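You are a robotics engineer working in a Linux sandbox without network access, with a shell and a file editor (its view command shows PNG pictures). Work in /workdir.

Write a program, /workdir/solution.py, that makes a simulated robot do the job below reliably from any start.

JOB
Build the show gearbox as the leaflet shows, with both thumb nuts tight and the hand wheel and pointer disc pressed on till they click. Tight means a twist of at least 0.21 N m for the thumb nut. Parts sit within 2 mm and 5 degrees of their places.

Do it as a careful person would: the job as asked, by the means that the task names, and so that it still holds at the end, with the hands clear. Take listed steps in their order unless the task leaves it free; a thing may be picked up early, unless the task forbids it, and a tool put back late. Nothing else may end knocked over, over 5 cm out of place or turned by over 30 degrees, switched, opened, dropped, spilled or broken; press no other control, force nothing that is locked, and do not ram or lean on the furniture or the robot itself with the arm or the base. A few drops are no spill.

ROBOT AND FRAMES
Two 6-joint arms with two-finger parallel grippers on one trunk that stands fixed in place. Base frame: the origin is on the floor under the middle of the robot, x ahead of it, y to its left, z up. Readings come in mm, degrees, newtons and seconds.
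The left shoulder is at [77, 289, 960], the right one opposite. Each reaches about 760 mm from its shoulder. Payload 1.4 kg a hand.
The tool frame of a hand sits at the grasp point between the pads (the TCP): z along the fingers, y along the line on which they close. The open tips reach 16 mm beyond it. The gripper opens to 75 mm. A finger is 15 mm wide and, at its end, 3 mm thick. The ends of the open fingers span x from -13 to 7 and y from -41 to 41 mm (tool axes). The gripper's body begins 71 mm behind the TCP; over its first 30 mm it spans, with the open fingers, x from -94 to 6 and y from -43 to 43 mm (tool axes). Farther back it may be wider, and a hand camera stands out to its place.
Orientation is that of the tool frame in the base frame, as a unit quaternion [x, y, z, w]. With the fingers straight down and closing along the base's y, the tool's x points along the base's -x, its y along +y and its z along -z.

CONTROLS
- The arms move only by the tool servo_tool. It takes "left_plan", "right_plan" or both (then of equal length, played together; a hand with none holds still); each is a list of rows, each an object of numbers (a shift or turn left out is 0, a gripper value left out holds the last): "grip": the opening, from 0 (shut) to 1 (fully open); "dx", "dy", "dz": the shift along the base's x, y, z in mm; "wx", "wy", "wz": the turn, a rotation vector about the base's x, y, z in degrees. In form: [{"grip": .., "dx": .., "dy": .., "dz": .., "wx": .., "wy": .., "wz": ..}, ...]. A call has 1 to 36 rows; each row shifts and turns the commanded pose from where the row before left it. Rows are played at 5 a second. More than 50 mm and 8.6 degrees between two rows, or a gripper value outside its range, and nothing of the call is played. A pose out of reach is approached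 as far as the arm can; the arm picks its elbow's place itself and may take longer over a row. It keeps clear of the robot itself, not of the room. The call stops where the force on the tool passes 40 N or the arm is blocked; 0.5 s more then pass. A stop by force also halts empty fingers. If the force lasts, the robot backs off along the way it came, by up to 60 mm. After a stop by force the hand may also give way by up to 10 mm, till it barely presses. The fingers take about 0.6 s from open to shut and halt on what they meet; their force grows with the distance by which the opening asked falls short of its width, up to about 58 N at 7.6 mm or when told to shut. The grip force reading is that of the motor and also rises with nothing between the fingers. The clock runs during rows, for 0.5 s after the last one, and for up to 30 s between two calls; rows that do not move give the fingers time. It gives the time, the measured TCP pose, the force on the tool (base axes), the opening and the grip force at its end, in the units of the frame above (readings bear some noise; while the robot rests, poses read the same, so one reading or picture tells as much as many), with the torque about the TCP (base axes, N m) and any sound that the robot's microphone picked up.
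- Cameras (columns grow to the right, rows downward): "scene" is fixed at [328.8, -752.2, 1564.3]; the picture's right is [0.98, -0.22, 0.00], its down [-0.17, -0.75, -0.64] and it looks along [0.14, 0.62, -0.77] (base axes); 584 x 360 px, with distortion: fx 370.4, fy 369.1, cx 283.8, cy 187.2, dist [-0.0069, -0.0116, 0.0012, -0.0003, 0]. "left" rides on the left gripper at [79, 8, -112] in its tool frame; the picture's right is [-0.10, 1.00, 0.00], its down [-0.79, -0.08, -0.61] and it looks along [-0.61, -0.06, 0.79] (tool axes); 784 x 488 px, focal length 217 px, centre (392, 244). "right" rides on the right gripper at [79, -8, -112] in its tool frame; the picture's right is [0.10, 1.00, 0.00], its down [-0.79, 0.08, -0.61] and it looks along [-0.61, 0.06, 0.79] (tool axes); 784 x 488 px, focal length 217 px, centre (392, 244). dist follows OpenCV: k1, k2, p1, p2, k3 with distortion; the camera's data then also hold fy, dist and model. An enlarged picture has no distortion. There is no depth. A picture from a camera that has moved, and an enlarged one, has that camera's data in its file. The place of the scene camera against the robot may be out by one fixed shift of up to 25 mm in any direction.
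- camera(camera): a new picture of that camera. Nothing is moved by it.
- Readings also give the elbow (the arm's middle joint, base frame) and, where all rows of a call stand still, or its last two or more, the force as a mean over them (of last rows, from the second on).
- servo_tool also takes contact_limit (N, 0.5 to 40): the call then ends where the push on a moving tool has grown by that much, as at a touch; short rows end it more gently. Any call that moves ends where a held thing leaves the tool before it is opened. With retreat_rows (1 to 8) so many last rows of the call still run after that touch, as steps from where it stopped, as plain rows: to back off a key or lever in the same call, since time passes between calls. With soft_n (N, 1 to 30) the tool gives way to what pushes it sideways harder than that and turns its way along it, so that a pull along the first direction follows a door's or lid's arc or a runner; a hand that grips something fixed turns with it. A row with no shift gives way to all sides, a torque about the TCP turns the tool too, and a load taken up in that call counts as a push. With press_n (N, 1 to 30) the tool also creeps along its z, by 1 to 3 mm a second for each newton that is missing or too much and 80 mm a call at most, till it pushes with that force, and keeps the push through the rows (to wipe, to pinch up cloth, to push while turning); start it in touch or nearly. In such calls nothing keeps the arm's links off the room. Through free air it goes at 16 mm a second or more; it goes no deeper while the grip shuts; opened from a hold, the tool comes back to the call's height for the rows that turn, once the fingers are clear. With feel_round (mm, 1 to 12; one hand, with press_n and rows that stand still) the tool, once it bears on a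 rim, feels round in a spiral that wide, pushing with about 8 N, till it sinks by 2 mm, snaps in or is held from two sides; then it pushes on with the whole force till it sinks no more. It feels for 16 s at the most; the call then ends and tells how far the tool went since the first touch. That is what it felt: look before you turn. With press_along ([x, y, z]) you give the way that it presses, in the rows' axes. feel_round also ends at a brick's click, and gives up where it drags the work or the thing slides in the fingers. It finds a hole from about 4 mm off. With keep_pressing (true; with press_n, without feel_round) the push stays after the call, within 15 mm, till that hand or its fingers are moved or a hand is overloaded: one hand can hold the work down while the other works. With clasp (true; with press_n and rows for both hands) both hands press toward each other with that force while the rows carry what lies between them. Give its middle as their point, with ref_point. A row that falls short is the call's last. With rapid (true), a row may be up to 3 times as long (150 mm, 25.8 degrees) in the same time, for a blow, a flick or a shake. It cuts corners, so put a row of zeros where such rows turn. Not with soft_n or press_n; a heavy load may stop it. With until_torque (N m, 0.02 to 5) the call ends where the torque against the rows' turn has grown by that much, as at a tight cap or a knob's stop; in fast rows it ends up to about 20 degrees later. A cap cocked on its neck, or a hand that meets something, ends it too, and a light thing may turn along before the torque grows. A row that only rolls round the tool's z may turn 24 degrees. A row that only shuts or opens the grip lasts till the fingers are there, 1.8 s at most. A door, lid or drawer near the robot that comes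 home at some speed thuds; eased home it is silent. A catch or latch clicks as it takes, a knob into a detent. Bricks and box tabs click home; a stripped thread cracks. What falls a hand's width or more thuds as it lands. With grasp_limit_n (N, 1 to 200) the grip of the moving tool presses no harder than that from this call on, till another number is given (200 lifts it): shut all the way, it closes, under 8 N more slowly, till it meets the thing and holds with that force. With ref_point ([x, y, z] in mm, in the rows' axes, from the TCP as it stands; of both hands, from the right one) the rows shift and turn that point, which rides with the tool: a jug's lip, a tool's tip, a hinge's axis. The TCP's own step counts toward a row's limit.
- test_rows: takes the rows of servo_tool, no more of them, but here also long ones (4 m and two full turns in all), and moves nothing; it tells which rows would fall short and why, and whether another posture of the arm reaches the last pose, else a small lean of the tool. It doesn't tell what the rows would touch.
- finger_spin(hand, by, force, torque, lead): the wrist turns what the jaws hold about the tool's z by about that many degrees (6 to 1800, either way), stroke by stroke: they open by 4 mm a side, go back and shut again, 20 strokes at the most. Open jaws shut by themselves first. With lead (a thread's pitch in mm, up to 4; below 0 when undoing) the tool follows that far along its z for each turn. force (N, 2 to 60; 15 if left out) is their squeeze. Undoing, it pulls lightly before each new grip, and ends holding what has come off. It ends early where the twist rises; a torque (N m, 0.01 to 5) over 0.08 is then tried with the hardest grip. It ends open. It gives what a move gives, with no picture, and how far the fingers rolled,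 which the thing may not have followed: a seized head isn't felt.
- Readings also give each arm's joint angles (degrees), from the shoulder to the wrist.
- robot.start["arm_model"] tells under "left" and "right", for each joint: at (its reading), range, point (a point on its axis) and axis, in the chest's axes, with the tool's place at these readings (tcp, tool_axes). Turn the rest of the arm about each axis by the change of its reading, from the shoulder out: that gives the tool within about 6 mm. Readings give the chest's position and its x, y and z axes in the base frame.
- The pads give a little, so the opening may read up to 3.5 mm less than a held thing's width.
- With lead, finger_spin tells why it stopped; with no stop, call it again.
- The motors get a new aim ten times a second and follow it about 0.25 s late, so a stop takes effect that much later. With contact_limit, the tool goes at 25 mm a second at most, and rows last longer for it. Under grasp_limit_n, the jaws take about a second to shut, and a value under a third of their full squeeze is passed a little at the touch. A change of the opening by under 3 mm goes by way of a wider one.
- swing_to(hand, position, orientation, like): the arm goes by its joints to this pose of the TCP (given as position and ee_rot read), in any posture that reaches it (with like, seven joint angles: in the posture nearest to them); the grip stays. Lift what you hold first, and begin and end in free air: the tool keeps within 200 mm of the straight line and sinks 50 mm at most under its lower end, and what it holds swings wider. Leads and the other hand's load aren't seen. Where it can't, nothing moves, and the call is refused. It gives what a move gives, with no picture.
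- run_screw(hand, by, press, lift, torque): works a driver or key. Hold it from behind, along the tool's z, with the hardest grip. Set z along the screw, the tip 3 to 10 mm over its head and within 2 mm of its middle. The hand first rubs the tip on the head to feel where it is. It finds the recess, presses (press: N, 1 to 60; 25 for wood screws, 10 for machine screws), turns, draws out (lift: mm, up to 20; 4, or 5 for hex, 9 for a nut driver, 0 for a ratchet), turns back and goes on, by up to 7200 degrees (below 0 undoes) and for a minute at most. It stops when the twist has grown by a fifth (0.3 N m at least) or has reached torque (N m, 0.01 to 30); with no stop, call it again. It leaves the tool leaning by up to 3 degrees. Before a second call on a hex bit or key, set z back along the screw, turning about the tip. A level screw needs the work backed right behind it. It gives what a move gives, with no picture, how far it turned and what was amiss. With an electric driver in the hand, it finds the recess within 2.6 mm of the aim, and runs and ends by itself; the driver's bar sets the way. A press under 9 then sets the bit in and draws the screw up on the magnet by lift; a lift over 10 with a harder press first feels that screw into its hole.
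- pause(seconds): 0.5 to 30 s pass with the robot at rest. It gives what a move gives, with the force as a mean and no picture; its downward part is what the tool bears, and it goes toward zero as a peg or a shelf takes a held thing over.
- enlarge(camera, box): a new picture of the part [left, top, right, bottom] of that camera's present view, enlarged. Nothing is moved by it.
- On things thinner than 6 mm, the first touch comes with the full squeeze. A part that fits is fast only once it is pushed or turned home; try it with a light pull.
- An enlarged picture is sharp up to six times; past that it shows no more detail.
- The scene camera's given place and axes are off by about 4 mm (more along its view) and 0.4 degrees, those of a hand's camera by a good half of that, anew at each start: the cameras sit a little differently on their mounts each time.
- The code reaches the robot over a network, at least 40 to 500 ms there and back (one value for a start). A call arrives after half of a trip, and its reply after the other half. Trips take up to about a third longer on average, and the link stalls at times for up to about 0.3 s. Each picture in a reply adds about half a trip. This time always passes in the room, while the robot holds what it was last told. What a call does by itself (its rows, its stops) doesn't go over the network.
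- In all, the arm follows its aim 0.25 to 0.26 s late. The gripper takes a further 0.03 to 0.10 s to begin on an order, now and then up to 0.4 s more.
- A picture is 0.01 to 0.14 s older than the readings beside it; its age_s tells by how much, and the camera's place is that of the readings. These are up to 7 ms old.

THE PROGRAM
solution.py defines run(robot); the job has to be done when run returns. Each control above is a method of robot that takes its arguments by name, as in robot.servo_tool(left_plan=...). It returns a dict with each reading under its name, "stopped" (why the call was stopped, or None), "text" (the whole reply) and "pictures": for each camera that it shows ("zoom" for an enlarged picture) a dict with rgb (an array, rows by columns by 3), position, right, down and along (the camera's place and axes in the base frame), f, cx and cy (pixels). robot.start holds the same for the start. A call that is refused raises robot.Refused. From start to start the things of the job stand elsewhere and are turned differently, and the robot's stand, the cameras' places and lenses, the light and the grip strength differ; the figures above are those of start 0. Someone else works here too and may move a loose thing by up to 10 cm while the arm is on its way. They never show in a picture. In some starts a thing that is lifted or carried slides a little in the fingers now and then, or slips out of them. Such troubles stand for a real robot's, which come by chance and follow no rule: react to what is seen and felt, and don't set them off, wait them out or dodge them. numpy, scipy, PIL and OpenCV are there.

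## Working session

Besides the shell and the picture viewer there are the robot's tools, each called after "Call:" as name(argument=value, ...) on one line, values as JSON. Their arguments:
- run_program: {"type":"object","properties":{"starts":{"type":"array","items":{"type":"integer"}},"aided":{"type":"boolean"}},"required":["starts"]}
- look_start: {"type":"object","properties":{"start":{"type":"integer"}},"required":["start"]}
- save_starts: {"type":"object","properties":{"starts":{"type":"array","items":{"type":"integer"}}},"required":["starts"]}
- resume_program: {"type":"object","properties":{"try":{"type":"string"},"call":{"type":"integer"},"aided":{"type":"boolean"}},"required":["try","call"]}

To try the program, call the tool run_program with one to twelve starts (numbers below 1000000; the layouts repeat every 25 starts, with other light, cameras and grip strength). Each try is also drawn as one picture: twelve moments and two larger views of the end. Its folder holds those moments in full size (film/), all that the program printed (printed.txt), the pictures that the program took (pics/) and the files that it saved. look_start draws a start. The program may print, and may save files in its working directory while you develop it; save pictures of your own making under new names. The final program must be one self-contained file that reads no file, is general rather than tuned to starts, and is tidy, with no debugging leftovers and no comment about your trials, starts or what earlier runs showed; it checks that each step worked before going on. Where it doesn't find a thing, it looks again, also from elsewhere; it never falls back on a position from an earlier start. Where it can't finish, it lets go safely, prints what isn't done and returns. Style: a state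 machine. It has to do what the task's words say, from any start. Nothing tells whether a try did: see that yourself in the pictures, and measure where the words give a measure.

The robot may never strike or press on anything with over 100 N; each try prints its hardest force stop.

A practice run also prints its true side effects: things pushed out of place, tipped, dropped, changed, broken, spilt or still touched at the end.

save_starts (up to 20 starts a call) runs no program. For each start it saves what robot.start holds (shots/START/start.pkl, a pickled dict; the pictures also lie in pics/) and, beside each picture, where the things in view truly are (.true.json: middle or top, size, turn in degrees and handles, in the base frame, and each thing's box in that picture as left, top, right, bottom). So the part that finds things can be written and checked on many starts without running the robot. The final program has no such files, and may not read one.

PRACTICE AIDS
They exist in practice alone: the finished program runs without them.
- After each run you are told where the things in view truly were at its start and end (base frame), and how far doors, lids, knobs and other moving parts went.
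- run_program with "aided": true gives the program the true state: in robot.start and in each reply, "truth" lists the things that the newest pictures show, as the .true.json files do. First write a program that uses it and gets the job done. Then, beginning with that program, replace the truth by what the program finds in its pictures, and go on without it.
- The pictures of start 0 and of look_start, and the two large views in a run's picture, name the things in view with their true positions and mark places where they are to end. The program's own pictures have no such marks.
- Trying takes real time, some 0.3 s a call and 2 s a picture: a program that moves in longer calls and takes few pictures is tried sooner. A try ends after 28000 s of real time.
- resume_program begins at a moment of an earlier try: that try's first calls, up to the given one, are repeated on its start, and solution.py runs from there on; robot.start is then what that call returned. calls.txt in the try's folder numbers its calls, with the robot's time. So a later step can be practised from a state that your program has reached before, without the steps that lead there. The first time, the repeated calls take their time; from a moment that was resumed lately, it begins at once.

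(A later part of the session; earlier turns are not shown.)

View /workdir/view/a.png

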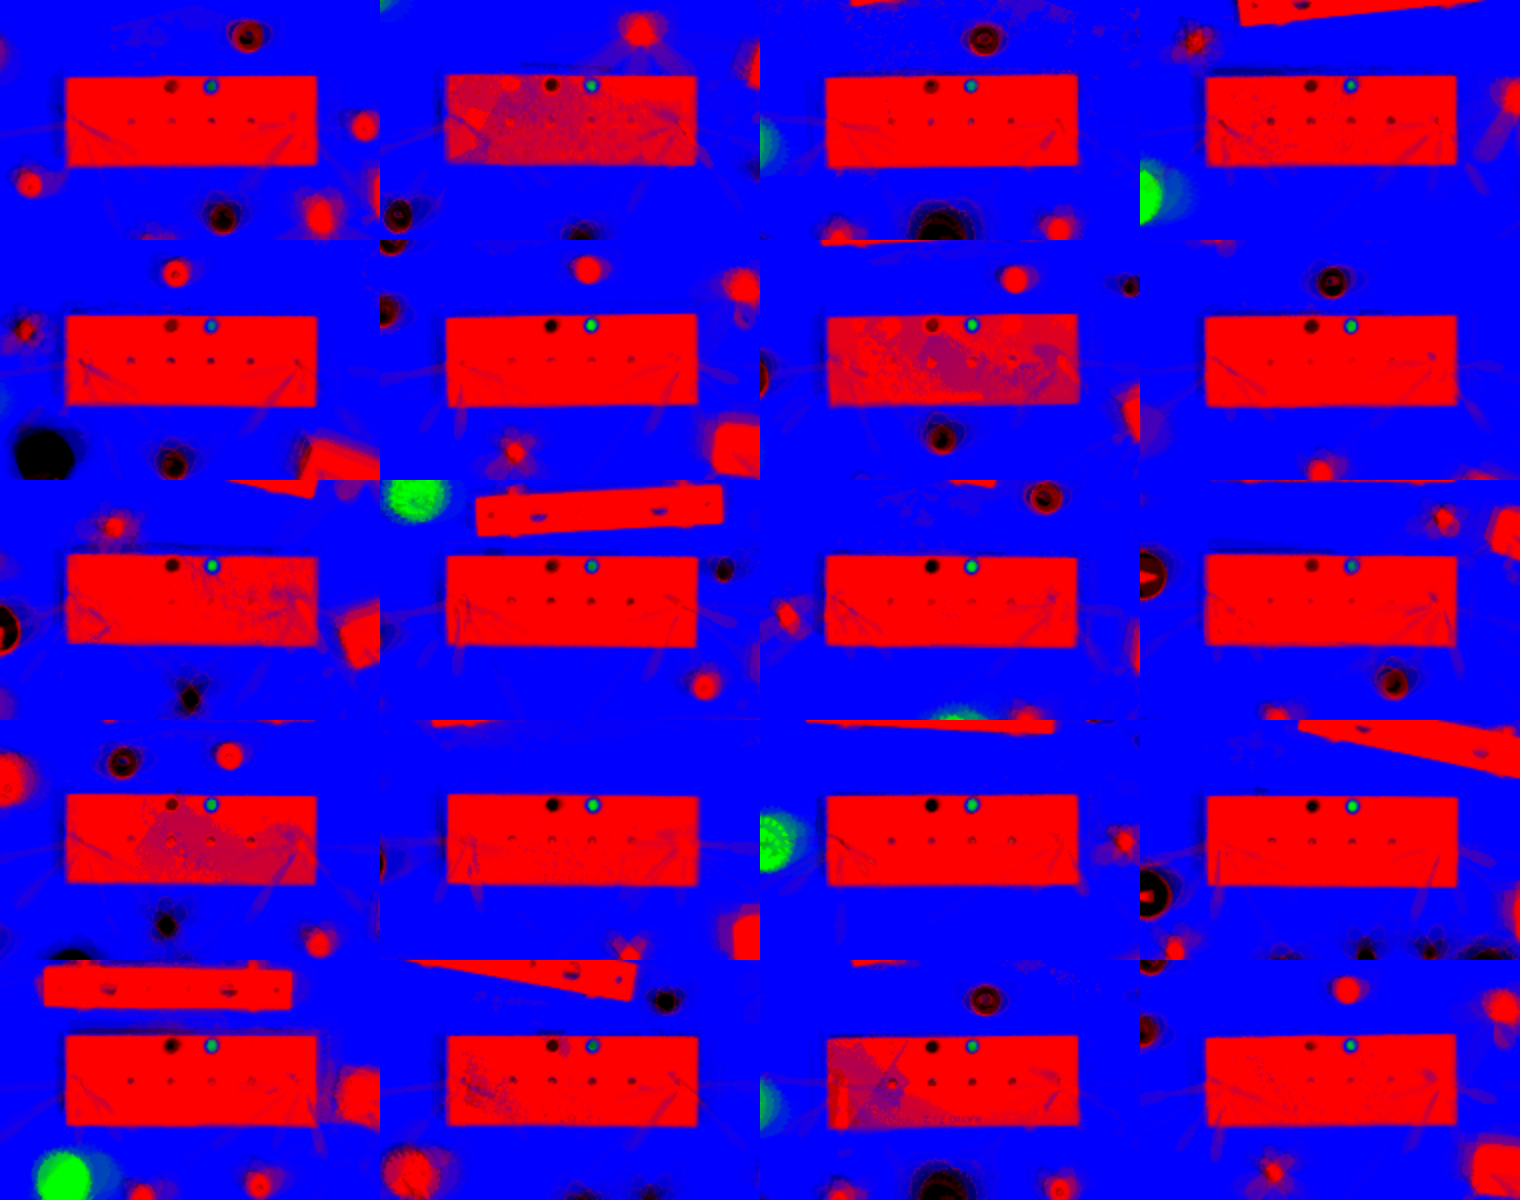

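```bash
cd /workdir && ls && wc -l src/*.py
```

```text
__pycache__
cache
pics
runs
shots
solution.py
src
start0
tools
view
  151 src/10_geometry.py
  247 src/20_arm.py
  142 src/30_calibrate.py
  117 src/40_shape.py
  111 src/45_catalogue.py
  159 src/50_fit.py
  231 src/55_find.py
  200 src/60_plan.py
  521 src/70_machine.py
    5 src/90_run.py
 1884 total
[ctx4] 8 parallel starts: 7 ended "simulator could not run" during picture processing (memory? unproven). full run ~75 min real (tighten 1100 s each). wheel: 'heard: snap' at press 10 N, seat 70. a nut got moved 60mm -> resurvey recovered.
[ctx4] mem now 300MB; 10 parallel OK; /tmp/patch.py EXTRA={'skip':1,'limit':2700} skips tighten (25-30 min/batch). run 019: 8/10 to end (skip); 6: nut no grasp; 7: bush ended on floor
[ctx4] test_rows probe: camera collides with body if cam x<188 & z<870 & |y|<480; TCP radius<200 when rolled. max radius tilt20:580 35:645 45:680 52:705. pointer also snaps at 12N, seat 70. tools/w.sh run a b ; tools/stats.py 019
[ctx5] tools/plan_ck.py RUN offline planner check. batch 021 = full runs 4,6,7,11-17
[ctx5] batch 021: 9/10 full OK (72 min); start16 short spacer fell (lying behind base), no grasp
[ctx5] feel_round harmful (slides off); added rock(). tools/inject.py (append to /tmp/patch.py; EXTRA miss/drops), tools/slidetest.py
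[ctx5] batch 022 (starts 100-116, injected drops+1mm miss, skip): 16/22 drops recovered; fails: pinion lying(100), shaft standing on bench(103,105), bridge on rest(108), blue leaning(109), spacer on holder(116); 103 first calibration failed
```

```bash
cd /workdir && cat src/10_geometry.py src/20_arm.py
```

```text
"""Builds the show gearbox with two soft arms and their hand cameras.

The arms first survey the bench and calibrate themselves from the pictures. A state
machine then takes the leaflet's steps in order: look, grasp, carry, align, seat, check.
Lengths are in mm, angles in degrees unless noted, and poses are 4 x 4 matrices.
"""
import functools
import itertools
import re
from dataclasses import dataclass, replace

import cv2
import numpy as np
from scipy import ndimage
from scipy.linalg import block_diag
from scipy.spatial import ConvexHull
from scipy.spatial.transform import Rotation

# ---------------------------------------------------------------- geometry

UP = np.array([0.0, 0.0, 1.0])
BENCH = 740.0


def pose(position=(0, 0, 0), rotation=np.eye(3)):
    out = np.eye(4)
    out[:3, :3] = rotation
    out[:3, 3] = position
    return out


def turn(vector):
    """Rotation matrix of a rotation vector in degrees."""
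    return cv2.Rodrigues(np.radians(np.asarray(vector, float)))[0]


def turn_of(rotation):
    return Rotation.from_matrix(rotation[..., :3, :3]).as_rotvec(degrees=True)


def inverse(frame):
    return np.linalg.inv(frame)


def apply(frame, points):
    return np.asarray(points, float) @ frame[:3, :3].T + frame[:3, 3]


def shifted(frame, shift):
    return pose(frame[:3, 3] + shift, frame[:3, :3])


def nudged(frame, step):
    """The frame shifted by step[:3] and turned about its own origin by step[3:]."""
    return pose(frame[:3, 3] + step[:3], turn(step[3:]) @ frame[:3, :3])


def difference(goal, frame):
    """The step that nudges frame to goal."""
    return np.r_[goal[:3, 3] - frame[:3, 3], turn_of(goal[:3, :3] @ frame[:3, :3].T)]


def turn_about(point, vector):
    rotation = turn(vector)
    return pose(point - rotation @ point, rotation)


def norm(vectors):
    return np.linalg.norm(vectors, axis=-1)


def unit(vectors):
    return vectors / np.maximum(norm(vectors), 1e-9)[..., None]


def skew(vectors):
    return np.cross(np.eye(3), vectors[..., None, :])


def wrap(angle, period=360.0):
    return (angle + period / 2) % period - period / 2


def heading(vector):
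    return np.degrees(np.arctan2(vector[1], vector[0]))


def lean_of(frame):
    return np.degrees(np.arccos(np.clip(frame[2, 2], -1, 1)))


def turn_between(start, end):
    """The shortest rotation vector that takes one direction to another."""
    axis = np.cross(start, end)
    return unit(axis) * np.degrees(np.arctan2(norm(axis), start @ end))


def hand_rotation(yaw, tilt):
    """Fingers down, closing level, then tilted to point outward along the heading yaw."""
    return turn([0, 0, yaw]) @ turn([0, -tilt, 0]) @ np.diag([-1.0, 1.0, -1.0])


def hand_angles(tool):
    """The yaw and tilt of a hand whose fingers close about level."""
    return heading(tool[:3, 1]) - 90, np.degrees(np.arctan2(-tool[2, 0], -tool[2, 2]))


class View:
    """A picture with its pinhole model; frame is the camera's pose in the room."""

    def __init__(self, picture):
        self.rgb = np.ascontiguousarray(picture["rgb"], np.uint8)
        axes = np.c_[picture["right"], picture["down"], picture["along"]]
        self.read = pose(picture["position"], Rotation.from_matrix(axes).as_matrix())
        self.frame = self.read
        self.focal = float(picture["f"])
        self.centre = np.array([picture["cx"], picture["cy"]]) - 0.5
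        self.size = np.array(self.rgb.shape[1::-1])
        self.arm = self.joints = self.play = self.opening = self.read_mount = None
        self.cache = {}

    @property
    def eye(self):
        return self.frame[:3, 3]

    @property
    def tool(self):
        return self.frame @ inverse(self.arm.mount())

    def project(self, points):
        """Pixels and depths of room points."""
        local = (np.asarray(points, float) - self.eye) @ self.frame[:3, :3]
        depth = local[..., 2]
        return self.centre + self.focal * local[..., :2] / np.maximum(depth, 1)[..., None], depth

    def shows(self, pixels, depth, margin=1.0):
        return (depth > 15) & ((pixels >= margin) & (pixels <= self.size - 1 - margin)).all(-1)

    def rays(self, pixels):
        flat = (np.asarray(pixels, float) - self.centre) / self.focal
        return np.concatenate([flat, np.ones(flat.shape[:-1] + (1,))], -1) @ self.frame[:3, :3].T


def sample(image, pixels):
    """Bilinear values of an image at an array of pixel positions of any shape."""
    count, width = pixels.size // 2, 1024
    grid = np.zeros((-(-max(count, 1) // width) * width, 2), np.float32)
    grid[:count] = np.clip(pixels.reshape(-1, 2), -10, 10000)
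    values = cv2.remap(image, grid.reshape(-1, width, 2), None, cv2.INTER_LINEAR,
                       borderMode=cv2.BORDER_REPLICATE)
    return values.reshape((-1,) + image.shape[2:])[:count].reshape(pixels.shape[:-1] + image.shape[2:])
# ---------------------------------------------------------------- the arms

FULL_OPENING = 75.0
STILL = np.zeros(6)
PAD, WRIST = np.array([-1.0, 0.0, 7.0]), np.array([-44.0, 0.0, -200.0])
LINK_MASSES = np.array([0.0, 1.3, 1.0, 0.45, 0.4, 0.7])
JOINT_PLAY = np.array([0.10, 0.02, 0.02, 0.0, 0.07, 0.03])
JOINT_LAG = np.array([0.10, 0.32, 0.20, 0.18, 0.14, 0.14])  # by which friction keeps a joint behind its command
JOINT_GIVE = np.degrees(1 / np.array([80, 80, 80, 10, 10, 10]))  # per N m
# What calibration finds for an arm: joint offsets, sag of joints 2 to 5 in degrees per N m,
# shift and turn of the arm's foot, and turn of the camera on its mount.
ERROR_MEAN = np.r_[np.zeros(6), 0.045, 0.015, 0.34, 0.48, np.zeros(9)]
ERROR_SPREAD = np.r_[1.5, 1.0, 1.0, 3.0, 3.0, 3.0, 0.02, 0.02, 0.12, 0.12,
                     10.0, 10.0, 10.0, 0.7, 0.7, 0.01, 0.2, 0.2, 0.2]


class Arm:
    """One arm: its kinematics, its calibrated errors and its moves in true room coordinates."""

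    def __init__(self, robot, side):
        self.robot, self.side = robot, side
        self.outward = 1.0 if side == "left" else -1.0
        start = robot.start
        model = start["arm_model"][side]
        chest = pose(start["chest position"], np.array(start["chest axes"]).T)
        self.used = [k for k, axis in enumerate(model["axis"]) if any(axis)]
        self.axes = unit(np.array(model["axis"])[self.used] @ chest[:3, :3].T)
        self.points = apply(chest, np.array(model["point"])[self.used])
        self.zero = np.array(model["at"])[self.used]
        self.limits = np.array(model["range"])[self.used]
        tool_axes = Rotation.from_matrix(np.array(model["tool_axes"]).T).as_matrix()
        self.zero_tool = chest @ pose(model["tcp"], tool_axes)
        self.foot = self.points[0]
        self.lens = View(start["pictures"][side])
        self.read_mount = inverse(self.zero_tool) @ self.lens.read
        self.mount_shift = np.zeros(3)
        self.errors = ERROR_MEAN.copy()
        self.joints, self.clicked, self.barred = self.zero, False, []
        self.play, self.lag, self.lead, self.strain = np.zeros((4, 6))
        self.update(start)

    # Kinematics.

    def chain(self, joints):
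        """Tool pose, joint axes and points on them for these joint angles."""
        frame, axes, points = np.eye(4), np.empty((6, 3)), np.empty((6, 3))
        for k in range(6):
            axes[k], points[k] = frame[:3, :3] @ self.axes[k], apply(frame, self.points[k])
            frame = frame @ turn_about(self.points[k], self.axes[k] * (joints[k] - self.zero[k]))
        return frame @ self.zero_tool, axes, points

    def jacobian(self, joints, point=None):
        """Step of a point that rides on the tool, per degree of each joint."""
        tool, axes, points = self.chain(joints)
        point = tool[:3, 3] if point is None else point
        return np.c_[np.radians(np.cross(axes, point - points)), axes].T

    def solve(self, tool):
        """Joint angles for a tool pose, elbow up, or None if the links are too short."""
        joints = np.array([heading(apply(tool, WRIST) - self.foot) * self.axes[0, 2], 35, 80, 50, 90, 0])
        for _ in range(25):
            miss = difference(tool, self.chain(joints)[0])
            if np.abs(miss).max() < 0.01:
                return joints
            step = np.linalg.lstsq(self.jacobian(joints), miss, rcond=1e-4)[0]
            joints = joints + step * min(1.0, 35 / np.abs(step).max())
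            joints[2] = max(joints[2], 16.0)
        return None

    def may_reach(self, tool):
        """A quick test of a pose: not too far, the camera clear of the robot's body, and not failed before."""
        wrist, tip, camera = apply(tool, [WRIST, PAD, self.read_mount[:3, 3]]) - self.foot
        by_trunk = camera[0] < 145 and camera[1] * self.outward < 210 and camera[2] < -30
        by_shoulder = norm(tip[:2]) < 210 and abs(wrap(heading(camera) - heading(tip))) > 15
        return (norm(wrist[:2]) < 590 and not by_trunk and not by_shoulder
                and all(norm(difference(tool, other)) > 5 for other in self.barred))

    def yaw_at(self, tool):
        """The hand's heading, counted so that the wrist can turn straight from one value to another."""
        ahead = heading(tool[:3, 3] - self.foot)
        return ahead + wrap(hand_angles(tool)[0] - ahead)

    def slack(self, tool):
        """Degrees that the tightest joint has to spare at this true tool pose; below 0: out of reach."""
        joints = self.solve(inverse(self.foot_error(self.errors)) @ tool)
        if joints is None:
            return -90.0
        joints = joints - self.errors[:6]
        return min(np.min(joints - self.limits[:, 0]), np.min(self.limits[:, 1] - joints), (joints[2] - 20) / 2)

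    def within_reach(self, tool):
        """The pose, shifted level toward the middle of the arm's range as far as it has to be."""
        offset = (tool[:3, 3] - self.foot) * [1, 1, 0]
        poses = (shifted(tool, share * (360 * unit(offset) - offset)) for share in np.linspace(0, 1, 21))
        return next((each for each in poses if self.slack(each) > 0.5), tool)

    # Readings against truth.

    def foot_error(self, errors):
        return shifted(turn_about(self.foot, errors[13:16]), errors[10:13])

    def correction(self, joints, play, errors):
        """The motion that takes a pose as it is read to where it truly is."""
        tool, axes, points = self.chain(joints)
        middles = np.r_[(points[:4] + points[1:5]) / 2, [points[5], apply(tool, [-35, 0, -90])]]
        weights = LINK_MASSES[:, None] * -9.81e-3 * UP
        loads = [np.cross(middles[k:] - points[k], weights[k:]).sum(0) @ axes[k] for k in range(1, 5)]
        bent = joints + play + errors[:6] + np.r_[0, errors[6:10] * loads, 0]
        return self.foot_error(errors) @ self.chain(bent)[0] @ inverse(tool)

    def mount(self, errors=None):
        errors = self.errors if errors is None else errors
        return turn_about(PAD, errors[16:19]) @ shifted(self.read_mount, self.mount_shift)

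    def camera_frame(self, view, errors):
        tool = view.read @ inverse(self.read_mount)
        return self.correction(view.joints, view.play, errors) @ tool @ self.mount(errors)

    def as_read(self, tool):
        """The readings of pose and joints at which the tool truly has this pose."""
        read = inverse(self.correction(self.joints, 0, self.errors)) @ tool
        if norm(difference(read, self.read)) < 15:
            joints = self.joints + np.linalg.solve(self.jacobian(self.joints), difference(read, self.read))
            return inverse(self.correction(joints, self.play, self.errors)) @ tool, joints
        joints = self.solve(inverse(self.foot_error(self.errors)) @ tool)
        joints = self.joints if joints is None else joints - self.errors[:6]
        return inverse(self.correction(joints, 0, self.errors)) @ tool, joints

    @property
    def tool(self):
        return self.correction(self.joints, self.play, self.errors) @ self.read

    def update(self, reply):
        def reading(name):
            return np.array(reply[f"{self.side}_{name}"], float)

        joints = reading("joint angles")[self.used]
        self.play = np.clip(self.play - (joints - self.joints), -JOINT_PLAY, JOINT_PLAY)
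        self.joints = joints
        self.read = pose(reading("position"), Rotation.from_quat(reading("ee_rot")).as_matrix())
        self.force = reading("mean force" if f"{self.side}_mean force" in reply else "contact_force")
        self.twist, self.opening = float(reading("torque")[2]), float(reading("opening"))
        self.clicked |= bool(re.search("heard:.*(snap|click)", reply["text"]))
        self.reply = reply  # dev
        return reply

    # Moves and pictures.

    def play_rows(self, steps, opening=None, **options):
        """Plays steps of the commanded pose; False if they were cut short."""
        rows = [dict(zip(("dx", "dy", "dz", "wx", "wy", "wz"), map(float, step))) for step in steps]
        if opening is not None:
            rows[0]["grip"] = float(np.clip(opening / FULL_OPENING, 0, 1))
        aim = functools.reduce(nudged, steps, nudged(self.read, self.strain))
        for first in range(0, len(rows), 36):
            reply = self.update(self.robot.servo_tool(**{f"{self.side}_plan": rows[first:first + 36]}, **options))
            if reply["stopped"] or "out of reach" in reply["text"]:
                self.lag, self.lead, self.strain = np.zeros((3, 6))
                return False
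        self.strain = difference(aim, self.read)
        return True

    def move(self, *tools, stride=40.0, swing=8.0, settle=0, **options):
        """Goes through true tool poses in straight lines, leading each joint by its lag."""
        steps, at, self.strain = [], self.read, self.strain + self.lead
        for tool in tools:
            goal, joints = self.as_read(tool)
            slope, step = self.jacobian(joints), difference(goal, at)
            self.lag = np.clip(self.lag + 2 * np.linalg.solve(slope, step), -JOINT_LAG, JOINT_LAG)
            step, self.lead, at = step + slope @ self.lag - self.lead, slope @ self.lag, goal
            count = int(max(norm(step[:3]) / stride, norm(step[3:]) / swing)) + 1
            steps += [step / count] * count
        self.strain = self.strain - self.lead
        return self.play_rows(steps + [STILL] * settle, **options)

    def rise(self, height, **options):
        return self.move(self.within_reach(shifted(self.tool, height * UP)), **options)

    def steer(self, goal, drop):
        """Goes down by a step and takes off most of the miss from the line above a tool pose."""
        step = 0.7 * difference(goal, self.tool)
        step[2] = -drop
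        return self.move(nudged(self.tool, step), stride=5, swing=4)

    @property
    def bearing(self):
        """Whether the tool has come down on something since its strain was last set to zero."""
        return self.strain[2] < (-7 if self.force[2] > 3 else -13)

    def home_in(self, goal, point, tolerance):
        """Comes down onto a tool pose in shrinking steps, till a point of the tool is at its place."""
        self.strain = STILL
        for _ in range(9):
            miss = apply(self.tool, point) - apply(goal, point)
            note("   home", miss, difference(goal, self.tool)[3:], self.force, self.opening)  # dev
            if norm(miss[:2]) < tolerance and -2.2 < miss[2] < 1.5 or self.bearing:
                break
            drop = 0.8 * miss[2] - 3 if miss[2] > 7 else 0.0 if -2.2 < miss[2] < 0 else miss[2]
            if not self.steer(goal, drop):
                break
        return norm(apply(goal, point) - apply(self.tool, point)) < 3.5

    def relax(self):
        """Takes back what the command has gained on the tool, and any push that is left."""
        for _ in range(5):
            count = int(norm(self.strain) / 8) + 1
            self.play_rows([-self.strain / count] * count)
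            if self.force[2] < 3.5:
                break
            self.strain = np.r_[-1.5 * self.force[2] * UP, 0, 0, 0]
        self.strain = STILL

    def rock(self, point):
        """Pushes down lightly with a point of the tool, the push leaning to each side in turn."""
        levers = np.degrees(self.jacobian(self.joints, apply(self.read, point))[:3]) / 1000
        give = self.jacobian(self.joints) * JOINT_GIVE @ levers.T
        strains = [self.strain, *np.r_[[-3.5 * UP], ring(1.0, -3.5, count=8)] @ give.T, np.r_[-4 * UP, 0, 0, 0]]
        self.play_rows(np.repeat(np.diff(strains, axis=0) / 2, 2, axis=0))

    def press(self, force):
        """Pushes straight down for three seconds; the robot takes the push off afterwards."""
        self.play_rows([STILL] * 15, press_n=force, press_along=[0, 0, -1])
        self.strain = STILL

    def grip(self, opening):
        self.play_rows([STILL], opening)

    def look(self, points=None, zoom=6.0):
        """A picture from the hand camera: the whole view, or enlarged round some room points."""
        if points is None:
            picture = self.robot.camera(camera=self.side)["pictures"][self.side]
        else:
            self.lens.frame = self.tool @ self.mount()
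            picture = self.robot.enlarge(camera=self.side, box=box_round(self.lens, points, zoom))["pictures"]["zoom"]
        view = View(picture)
        view.arm, view.joints, view.play, view.opening = self, self.joints, self.play, self.opening
        view.frame, view.read_mount = self.camera_frame(view, self.errors), inverse(self.read) @ view.read
        return view


def box_round(view, points, zoom):
    """The box of a view, of the view's own shape, that holds these points."""
    pixels = np.clip(view.project(points)[0], 0, view.size)
    low, high = pixels.min(0), pixels.max(0)
    size = view.size * np.clip(((high - low) / view.size).max(), 1 / zoom, 1)
    corner = np.clip((low + high - size) / 2, 0, view.size - size)
    return [int(round(value)) for value in np.r_[corner, corner + size]]
```

```bash
cd /workdir && cat src/30_calibrate.py src/40_shape.py src/45_catalogue.py
```

```text
# ---------------------------------------------------------------- self-calibration

HAND_OUTLINE = np.array([[x, side * y, z] for side in (-1, 1) for x, y, z in
                         ((12, 46, 22), (14, 72, -62), (14, 60, -100), (-5, 40, -135))], float)


def hand_mask(view):
    """True where a whole hand-camera picture may show the hand itself."""
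    mask = np.zeros(view.rgb.shape[:2], np.uint8)
    pixels = view.project(apply(view.tool, HAND_OUTLINE))[0]
    cv2.fillConvexPoly(mask, cv2.convexHull(pixels.astype(np.int32)), 1)
    return mask > 0


def feature_tracks(views):
    """Spots seen in several views, as arrays of view index, track index and ideal image point."""
    sift = cv2.SIFT_create(1800, contrastThreshold=0.02, enable_precise_upscale=True)
    spots, codes = [], []
    for view in views:
        grey = cv2.cvtColor(smoothed(view), cv2.COLOR_RGB2GRAY).astype(np.uint8)
        found, code = sift.detectAndCompute(grey, (~hand_mask(view)).astype(np.uint8))
        spots.append((np.array([key.pt for key in found]) - view.centre) / view.focal)
        codes.append(np.sqrt(code / code.sum(1, keepdims=True)))
    parent = {}

    def root(node):
        while parent.setdefault(node, node) != node:
            parent[node] = parent[parent[node]]
            node = parent[node]
        return node

    for a, b in itertools.combinations(range(len(views)), 2):
        if views[a].frame[:3, 2] @ views[b].frame[:3, 2] < 0.4:
            continue
        gap = 1 - codes[a] @ codes[b].T
        own = np.arange(len(gap))
        best, least, mutual = gap.argmin(1), gap.min(1), gap.argmin(0)
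        gap[own, best] = 1
        good = own[(mutual[best] == own) & (least < 0.6 * gap.min(1))]
        if len(good) < 14:
            continue
        agree = cv2.findEssentialMat(spots[a][good], spots[b][best[good]], np.eye(3), cv2.RANSAC, 0.999,
                                     0.7 / views[a].focal)[1]
        if agree is not None and agree.sum() >= max(12, 0.4 * len(good)):
            for k in good[agree.ravel() > 0]:
                parent[root((a, k))] = root((b, best[k]))
    tracks = {}
    for node in list(parent):
        tracks.setdefault(root(node), []).append(node)
    tracks = [track for track in tracks.values() if len(track) == len({view for view, _ in track})]
    return (np.array([view for track in tracks for view, _ in track], int),
            np.array([k for k, track in enumerate(tracks) for _ in track], int),
            np.array([spots[view][k] for track in tracks for view, k in track]))


def pose_doubt(view):
    """Covariance of a hand camera's pose about the calibrated model: mostly play in the joints."""
    by_joint = view.arm.jacobian(view.joints, view.read[:3, 3]) * (0.015 + 0.6 * JOINT_PLAY)
    return by_joint @ by_joint.T + np.diag([0.15] * 3 + [0.02] * 3) ** 2


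def summed(index, values, count):
    out = np.zeros((count,) + values.shape[1:])
    np.add.at(out, index, values)
    return out


def spot_equations(views, tracks, spots, scale):
    """Normal equations for the views' poses with the spots eliminated, and how to update the spots."""
    in_view, in_track, seen = tracks
    frames = np.array([view.frame for view in views])[in_view]
    arm = spots[in_track] - frames[:, :3, 3]
    local = np.einsum("nji,nj->ni", frames[:, :3, :3], arm)
    depth, focal = np.maximum(local[:, 2:], 20), views[0].focal
    miss = focal * (local[:, :2] / depth - seen)
    weight = (local[:, 2] > 20) / (scale ** 2 + norm(miss) ** 2)
    slope = np.concatenate([np.tile(np.eye(2), (len(seen), 1, 1)), -(local[:, :2] / depth)[..., None]], 2)
    by_spot = (focal / depth)[..., None] * slope @ frames[:, :3, :3].transpose(0, 2, 1)
    by_view = np.concatenate([-by_spot, np.radians(by_spot @ skew(arm))], 2)
    spot_t, view_t = (weight[:, None, None] * part.transpose(0, 2, 1) for part in (by_spot, by_view))
    damping = np.eye(3) / (0.2 * norm(spots - views[0].eye) + 50)[:, None, None] ** 2
    spot_inverse = np.linalg.inv(summed(in_track, spot_t @ by_spot, len(spots)) + damping)
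    spot_pull = summed(in_track, (spot_t @ miss[..., None])[..., 0], len(spots))
    mixed = np.zeros((len(views), 6, len(spots), 3))
    mixed[in_view, :, in_track] = view_t @ by_spot
    mixed = mixed.reshape(-1, len(spots), 3)
    reduced = np.einsum("amj,mjk->amk", mixed, spot_inverse).reshape(len(mixed), -1)
    mixed = mixed.reshape(len(mixed), -1)
    matrix = -reduced @ mixed.T
    for k, block in enumerate(summed(in_view, view_t @ by_view, len(views))):
        matrix[6 * k:6 * k + 6, 6 * k:6 * k + 6] += block
    pull = summed(in_view, (view_t @ miss[..., None])[..., 0], len(views)).ravel() - reduced @ spot_pull.ravel()

    def moved_spots(view_steps):
        return spots - np.einsum("mij,mj->mi", spot_inverse, spot_pull + (view_steps @ mixed).reshape(-1, 3))

    return matrix, pull, moved_spots


def triangulate(views, tracks):
    in_view, in_track, seen = tracks
    frames = np.array([view.frame for view in views])[in_view]
    rays = unit(np.einsum("nij,nj->ni", frames[:, :3, :3], np.c_[seen, np.ones(len(seen))]))
    across = np.eye(3) - 0.9999 * rays[:, :, None] * rays[:, None, :]
    count = in_track.max() + 1
    pull = summed(in_track, across @ (frames[:, :3, 3] + 800 * rays)[..., None], count)
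    return np.linalg.solve(summed(in_track, across, count), pull)[..., 0]


def adjust(arms, views, view_matrix, view_pull):
    """One Gauss-Newton step for the views' poses and the arms' errors; gives the views' steps."""
    poses, each = 6 * len(views), len(ERROR_MEAN)
    matrix = block_diag(view_matrix, np.diag(np.tile(ERROR_SPREAD, len(arms)) ** -2))
    pull = np.concatenate([view_pull] + [(arm.errors - ERROR_MEAN) / ERROR_SPREAD ** 2 for arm in arms])
    for k, view in enumerate(views):
        arm = view.arm
        model = arm.camera_frame(view, arm.errors)
        by_error = [difference(model, arm.camera_frame(view, arm.errors + 0.01 * step)) * 100 for step in np.eye(each)]
        slope = np.r_[np.eye(6), by_error]
        index = np.r_[6 * k + np.arange(6), poses + each * arms.index(arm) + np.arange(each)]
        weighted = slope @ np.linalg.inv(pose_doubt(view))
        matrix[np.ix_(index, index)] += weighted @ slope.T
        pull[index] += weighted @ difference(view.frame, model)
    step = -np.linalg.solve(matrix, pull)
    for view, part in zip(views, step[:poses].reshape(-1, 6)):
        view.frame = nudged(view.frame, part)
    for arm, part in zip(arms, step[poses:].reshape(-1, each)):
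        arm.errors = arm.errors + part
    return step[:poses]


def calibrate_by_spots(arms, views):
    """Bundle adjustment that finds the arms' errors roughly; False if the pictures share too few spots."""
    tracks = feature_tracks(views)
    if len(tracks[0]) < 300:
        return False
    for scale in (20, 8, 3, 1, 0.5):
        spots = triangulate(views, tracks)
        for _ in range(4):
            matrix, pull, moved_spots = spot_equations(views, tracks, spots, scale)
            spots = moved_spots(adjust(arms, views, matrix, pull))
    return True
# ---------------------------------------------------------------- shapes


class Shape:
    """A union of convex solids, each given by its corners.

    Its upward faces may bear marks (loops of points) and bores (x, radius, z, bevel).
    """

    def __init__(self, solids, bores=(), marks=(), spacing=1.0):
        hulls = [ConvexHull(corners) for corners in solids]
        self.planes = [np.unique(hull.equations.round(4), axis=0) for hull in hulls]
        self.solids, self.corners = solids, np.concatenate(solids)
        self.ball, *self.balls = [(corners.mean(0), norm(corners - corners.mean(0)).max())
                                  for corners in (self.corners, *solids)]
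        self.height, self.radius = self.corners[:, 2].max(), norm(self.corners[:, :2]).max()
        self.middle = UP * self.height / 2
        edges = [edge + (k,) for k, hull in enumerate(hulls) for edge in self.edges_of(hull)]
        edges += [edge + (-1,) for bore in bores for edge in self.rims_of(*bore)]
        edges += [(a, b, UP, UP, True, -1) for loop in marks for a, b in zip(loop, np.roll(loop, 1, 0))]
        starts, ends, first, second, sharp, owner = map(np.array, zip(*edges))
        counts = np.maximum(np.round(norm(ends - starts) / spacing), 1).astype(int)
        edge = np.repeat(np.arange(len(edges)), counts)
        along = np.concatenate([(np.arange(count) + 0.5) / count for count in counts])
        points = starts[edge] + along[:, None] * (ends - starts)[edge]
        bare = np.ones(len(points), bool)
        for k, planes in enumerate(self.planes):
            bare &= np.isin(owner[edge], (k, -1)) | ((points @ planes[:, :3].T + planes[:, 3]).max(1) > 0.02)
        edge, self.points = edge[bare], points[bare]
        self.tangents, self.lengths = unit(ends - starts)[edge], (norm(ends - starts) / counts)[edge]
        self.faces, self.sharp, self.sunk = np.stack([first[edge], second[edge]]), sharp[edge], owner[edge] < 0

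    @staticmethod
    def edges_of(hull):
        normals = hull.equations[:, :3]
        for face, (corners, neighbours) in enumerate(zip(hull.simplices, hull.neighbors)):
            for k, other in enumerate(neighbours):
                bend = normals[face] @ normals[other]
                if face < other and bend < 0.9999:
                    yield *hull.points[corners[[k - 1, k - 2]]], normals[face], normals[other], bend < 0.3

    @staticmethod
    def rims_of(x, radius, z, bevel):
        inner, outer = ring(radius, z - bevel, x, count=32), ring(radius + bevel, z, x, count=32)
        for k in range(32):
            wall = unit([x, 0, z - bevel] - (inner[k] + inner[k - 1]) / 2)
            slope = unit(wall + UP) if bevel else UP
            yield inner[k], inner[k - 1], slope, wall, True
            if bevel:
                yield outer[k], outer[k - 1], UP, slope, True

    def distance(self, points):
        """A lower bound of the points' distances from the shape; below 0 inside it."""
        return np.min([(points @ planes[:, :3].T + planes[:, 3]).max(-1) for planes in self.planes], 0)

    def hides(self, points, eye, margin):
        """Which points the shape, grown by the margin, hides from the eye."""
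        hidden, rays = np.zeros(len(points), bool), eye - points
        directions = unit(rays)

        def passes(middle, reach):
            offset = eye - middle
            return offset @ offset - (directions @ offset) ** 2 < (reach + abs(margin)) ** 2

        for planes, ball in zip(self.planes, self.balls) if passes(*self.ball).any() else ():
            near = ~hidden & passes(*ball)
            if near.any():
                outside = points[near] @ planes[:, :3].T + planes[:, 3] - margin
                rate = rays[near] @ planes[:, :3].T + 1e-9
                crossing = -outside / rate
                hidden[near] = (np.where(rate < 0, crossing, 0).max(1, initial=0)
                                < np.where(rate > 0, crossing, 1).min(1, initial=1))
        return hidden

    def contour(self, eye):
        """Indices of the edge points that show from the eye, given in the shape's own frame."""
        front = ((eye - self.points) * self.faces).sum(-1) > 0
        index = np.flatnonzero((front[0] != front[1]) | (front[0] & self.sharp))
        return index[~self.hides(self.points[index] + 1.5 * self.sunk[index, None] * UP, eye, -0.03)]


def ring(radius, z, x=0.0, y=0.0, count=None):
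    angles = np.linspace(0, 2 * np.pi, count or int(24 + 1.5 * radius), endpoint=False)
    return np.c_[x + radius * np.cos(angles), y + radius * np.sin(angles), np.full(len(angles), z)]


def drum(radius, low, high, bevel=0.0, x=0.0):
    levels = [(radius - bevel, low), (radius, low + bevel), (radius, high - bevel), (radius - bevel, high)]
    return np.concatenate([ring(r, z, x, count=int(24 + 1.5 * radius)) for r, z in levels[::1 if bevel else 3]])


def block(xs, ys, zs):
    return np.array(list(itertools.product(xs, ys, zs)), float)


def knurled(radius, low, high):
    return np.concatenate([ring(radius + out, z, count=48) for out, z in
                           ((0, low), (0.7, low + 0.6), (0.7, high - 0.6), (0, high))])


def gear(teeth, low, high):
    """The root disc and the bevelled teeth of a module 2.5 gear, with a tooth along x."""
    pitch = 1.25 * teeth
    flank = ((pitch - 3.5, 2.2), (pitch, 1.78), (pitch + 2.2, 0.7))
    tooth = np.array([(r, side * half * narrow, z) for r, half in flank for side in (-1, 1)
                      for narrow, z in ((0.3, low), (1, low + 0.9), (1, high - 0.9), (0.3, high))])
    return [drum(pitch - 3.1, low, high)] + [tooth @ turn([0, 0, 360 * k / teeth]) for k in range(teeth)]


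def skin(corners, spacing):
    """Points spread over the surface of a convex solid."""
    hull, points = ConvexHull(corners), []
    for a, b, c in hull.points[hull.simplices]:
        count = int(max(norm(b - a), norm(c - a), norm(c - b)) / spacing * 1.5) + 1
        points += [a + (i * (b - a) + j * (c - a)) / count for i in range(count + 1) for j in range(count + 1 - i)]
    points = np.r_[hull.points, points]
    return points[np.unique(np.round(points / spacing), axis=0, return_index=True)[1]]
# ---------------------------------------------------------------- the hand and the kit

# Cross-sections of a finger: z and the range of x in the tool frame, and the range outward from its pad.
FINGER_SECTIONS = ((13.7, (-4.7, 6.3), (0, 2.5)), (-12, (-30.7, 6.8), (0.2, 7)), (-20, (-39, 6.8), (0.6, 10.3)),
                   (-49, (-72, 6.8), (2, 22)), (-69, (-95, 6.8), (2, 22)))


def finger(side, offset=0.0, pieces=4):
    sections = [block(xs, side * (offset + np.array(ys)), [z]) for z, xs, ys in FINGER_SECTIONS]
    return [np.concatenate(sections[k:k + 2]) for k in range(pieces)]


FINGERS = {side: Shape(finger(side), spacing=5) for side in (-1, 1)}
PALM = Shape([block((-94, 7), (-45, 45), (-100, -69)), drum(38, -230, -100, x=-44)], spacing=12)


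def hand_bodies(tool, opening):
    return [(PALM, tool)] + [(shape, tool @ pose([0, side * opening / 2, 0])) for side, shape in FINGERS.items()]


@dataclass(eq=False)
class Kind:
    """A kind of part, standing on the origin of its frame."""
    name: str
    colour: str
    shape: Shape
    width: float = 0.0   # across the grip
    tips: float = 0.0    # height down to which the fingertips reach
    spins: tuple = ()    # (step, count) of the turns that tell how it is turned; none if it is round
    leans: tuple = ()    # leans of its axis at which it rests when it has fallen over
    raised: float = 0.0  # height of the stand on which it is laid out

    def skin(self):
        return skin(self.shape.corners, 5)

    def resting(self, lean):
        """Its pose when it rests at this lean on the plane z = 0, with its middle over the origin."""
        rotation = turn([0, lean, 0])
        return pose(-np.r_[(rotation @ self.shape.middle)[:2], (self.shape.corners @ rotation[2]).min()], rotation)


def tube(radius, height):
    return Shape([drum(radius, 0, height, 0.5)], [(0, 4.3, height, 0.9)])


def sleeved_gear(teeth, height):
    return Shape(gear(teeth, 0, 11.5) + [drum(8, 1, height, 1.0)], [(0, 4.15, height, 0)])


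DECK, STUD, SHAFTS = 16.0, 108.0, (-60.0, -20.0, 20.0, 60.0)
SMALL_TOOTH, BIG_TOOTH = (360 / 66, 6), (360 / 126, 6)
DOUBLE_GEAR = Shape(gear(21, 0, 11.3) + gear(11, 11.3, 24), [(0, 4.15, 24, 0)])

BASE = Kind("base", "grey", Shape(
    [block((-125, 125), (-45, 45), (0, DECK))] + [np.r_[drum(4, 1, 71, x=x), ring(2.6, 73, x)] for x in (-STUD, STUD)],
    [(x, 4.1, DECK, 1.0) for x in SHAFTS], [ring(6.5, DECK, x, -36) for x in SHAFTS], 2), spins=((180, 2),))
HOLDER = Kind("shaft holder", "grey", Shape([block((-75, 75), (-20, 20), (0, 22))], spacing=2))
FULL_HOLDER = Kind("holder with the shafts", "grey", Shape(
    [HOLDER.shape.corners] + [drum(4, 5, 63, 0.9, x) for x in SHAFTS], spacing=2))
SHAFT = Kind("shaft", "grey", Shape([drum(4, 0, 58, 0.9)]), 8, 38, leans=(90,), raised=5)
SHORT = Kind("short spacer", "red", tube(8, 12.5), 16, 1.5, leans=(90,))
LONG = Kind("long spacer", "red", tube(8, 25), 16, 8, leans=(90,))
PINION = Kind("input pinion", "grey", sleeved_gear(11, 64), 16, 42, (SMALL_TOOTH,), (99,))
BLUE = Kind("blue double gear", "blue", DOUBLE_GEAR, 31, 13, (BIG_TOOTH, (360 / 21, 21)), (134, 180))
YELLOW = Kind("yellow double gear", "yellow", DOUBLE_GEAR, 31, 13, (BIG_TOOTH, (360 / 21, 21)), (134, 180))
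OUTPUT = Kind("output gear", "grey", sleeved_gear(21, 39), 16, 21, (BIG_TOOTH,), (127,))
PILLAR = Kind("pillar", "grey", tube(10, 38), 20, 20, leans=(90,))
BRIDGE = Kind("bridge plate", "grey", Shape(
    [block((-122, 122), (-18, 18), (0, 6))],
    [(side * x, radius, 6, 0.8) for side in (-1, 1) for x, radius in ((20, 4.5), (60, 11), (STUD, 4.5))],
    spacing=2), 36, -6, raised=12)
BUSH = Kind("bush", "brass", Shape([drum(14, 5.5, 13.5), drum(10.8, 0, 7, 0.8)], [(0, 8.3, 13.5, 0)]),
            28, 6.5, leans=(90, 180))
NUT = Kind("thumb nut", "grey", Shape([knurled(13.1, 4.5, 14.8), drum(9, 0, 4.5)], [(0, 4.3, 14.8, 0)],
                                      [ring(13.1, 14.8)]), 28, 3, leans=(90, 180))
WHEEL = Kind("hand wheel", "green", Shape([knurled(25.2, 10, 20), drum(12, 0, 10), drum(5, 17, 40, 1.0, 17)], [],
                                          [ring(25.2, 20)]), 52, 5, ((15, 24),))
POINTER = Kind("pointer disc", "orange", Shape([drum(21, 10, 19.5, 1.0), drum(12, 0, 10)]), 42, 5, leans=(49, 180))
REST = Kind("bridge rest", "grey", Shape([block((x - 5, x + 5), (-25, 25), (0, 12)) for x in (-85, 85)]
                                         + [block((-80, 80), (-5, 5), (0, 3))], spacing=5))
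REVERSIBLE = (SHAFT, SHORT, LONG, PILLAR)
DRIVEN_BY = {BLUE: PINION, YELLOW: BLUE, OUTPUT: YELLOW}


@dataclass(frozen=True)
class Step:
    """What is done with a part, and its place in the frame of the base."""
    action: str
    kind: Kind
    x: float
    seat: float   # height of its foot when it is home
    entry: float  # height of its foot when it first meets its hole or pin


S1, S2, S3, S4 = SHAFTS
SHAFT_FOOT, THREAD_TOP, STUD_TOP, THREAD_PITCH = 5.0, 67.3, 73.0, 1.25
SHAFT_TOP, BRIDGE_TOP, SLEEVE_TOP = SHAFT_FOOT + 58, DECK + 44, DECK + 64
STEPS = (
    *(Step("fit", SHAFT, x, SHAFT_FOOT, DECK) for x in SHAFTS),
    Step("fit", SHORT, S3, DECK, SHAFT_TOP), Step("fit", LONG, S4, DECK, SHAFT_TOP),
    Step("fit", PINION, S1, DECK, SHAFT_TOP), Step("fit", BLUE, S2, DECK, SHAFT_TOP),
    Step("fit", YELLOW, S3, DECK + 12.5, SHAFT_TOP),
    Step("fit", SHORT, S2, DECK + 24, SHAFT_TOP), Step("fit", OUTPUT, S4, DECK + 25, SHAFT_TOP),
    *(Step("fit", PILLAR, x, DECK, STUD_TOP) for x in (-STUD, STUD)),
    Step("fit", BRIDGE, 0.0, DECK + 38, STUD_TOP),
    *(Step("fit", BUSH, x, BRIDGE_TOP - 5.5, SLEEVE_TOP) for x in (S1, S4)),
    *(Step(action, NUT, x, seat, STUD_TOP) for x in (-STUD, STUD)
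      for action, seat in (("fit", THREAD_TOP), ("tighten", BRIDGE_TOP))),
    *(Step("press on", kind, x, SLEEVE_TOP - 10, SLEEVE_TOP) for kind, x in ((WHEEL, S1), (POINTER, S4))),
)
```

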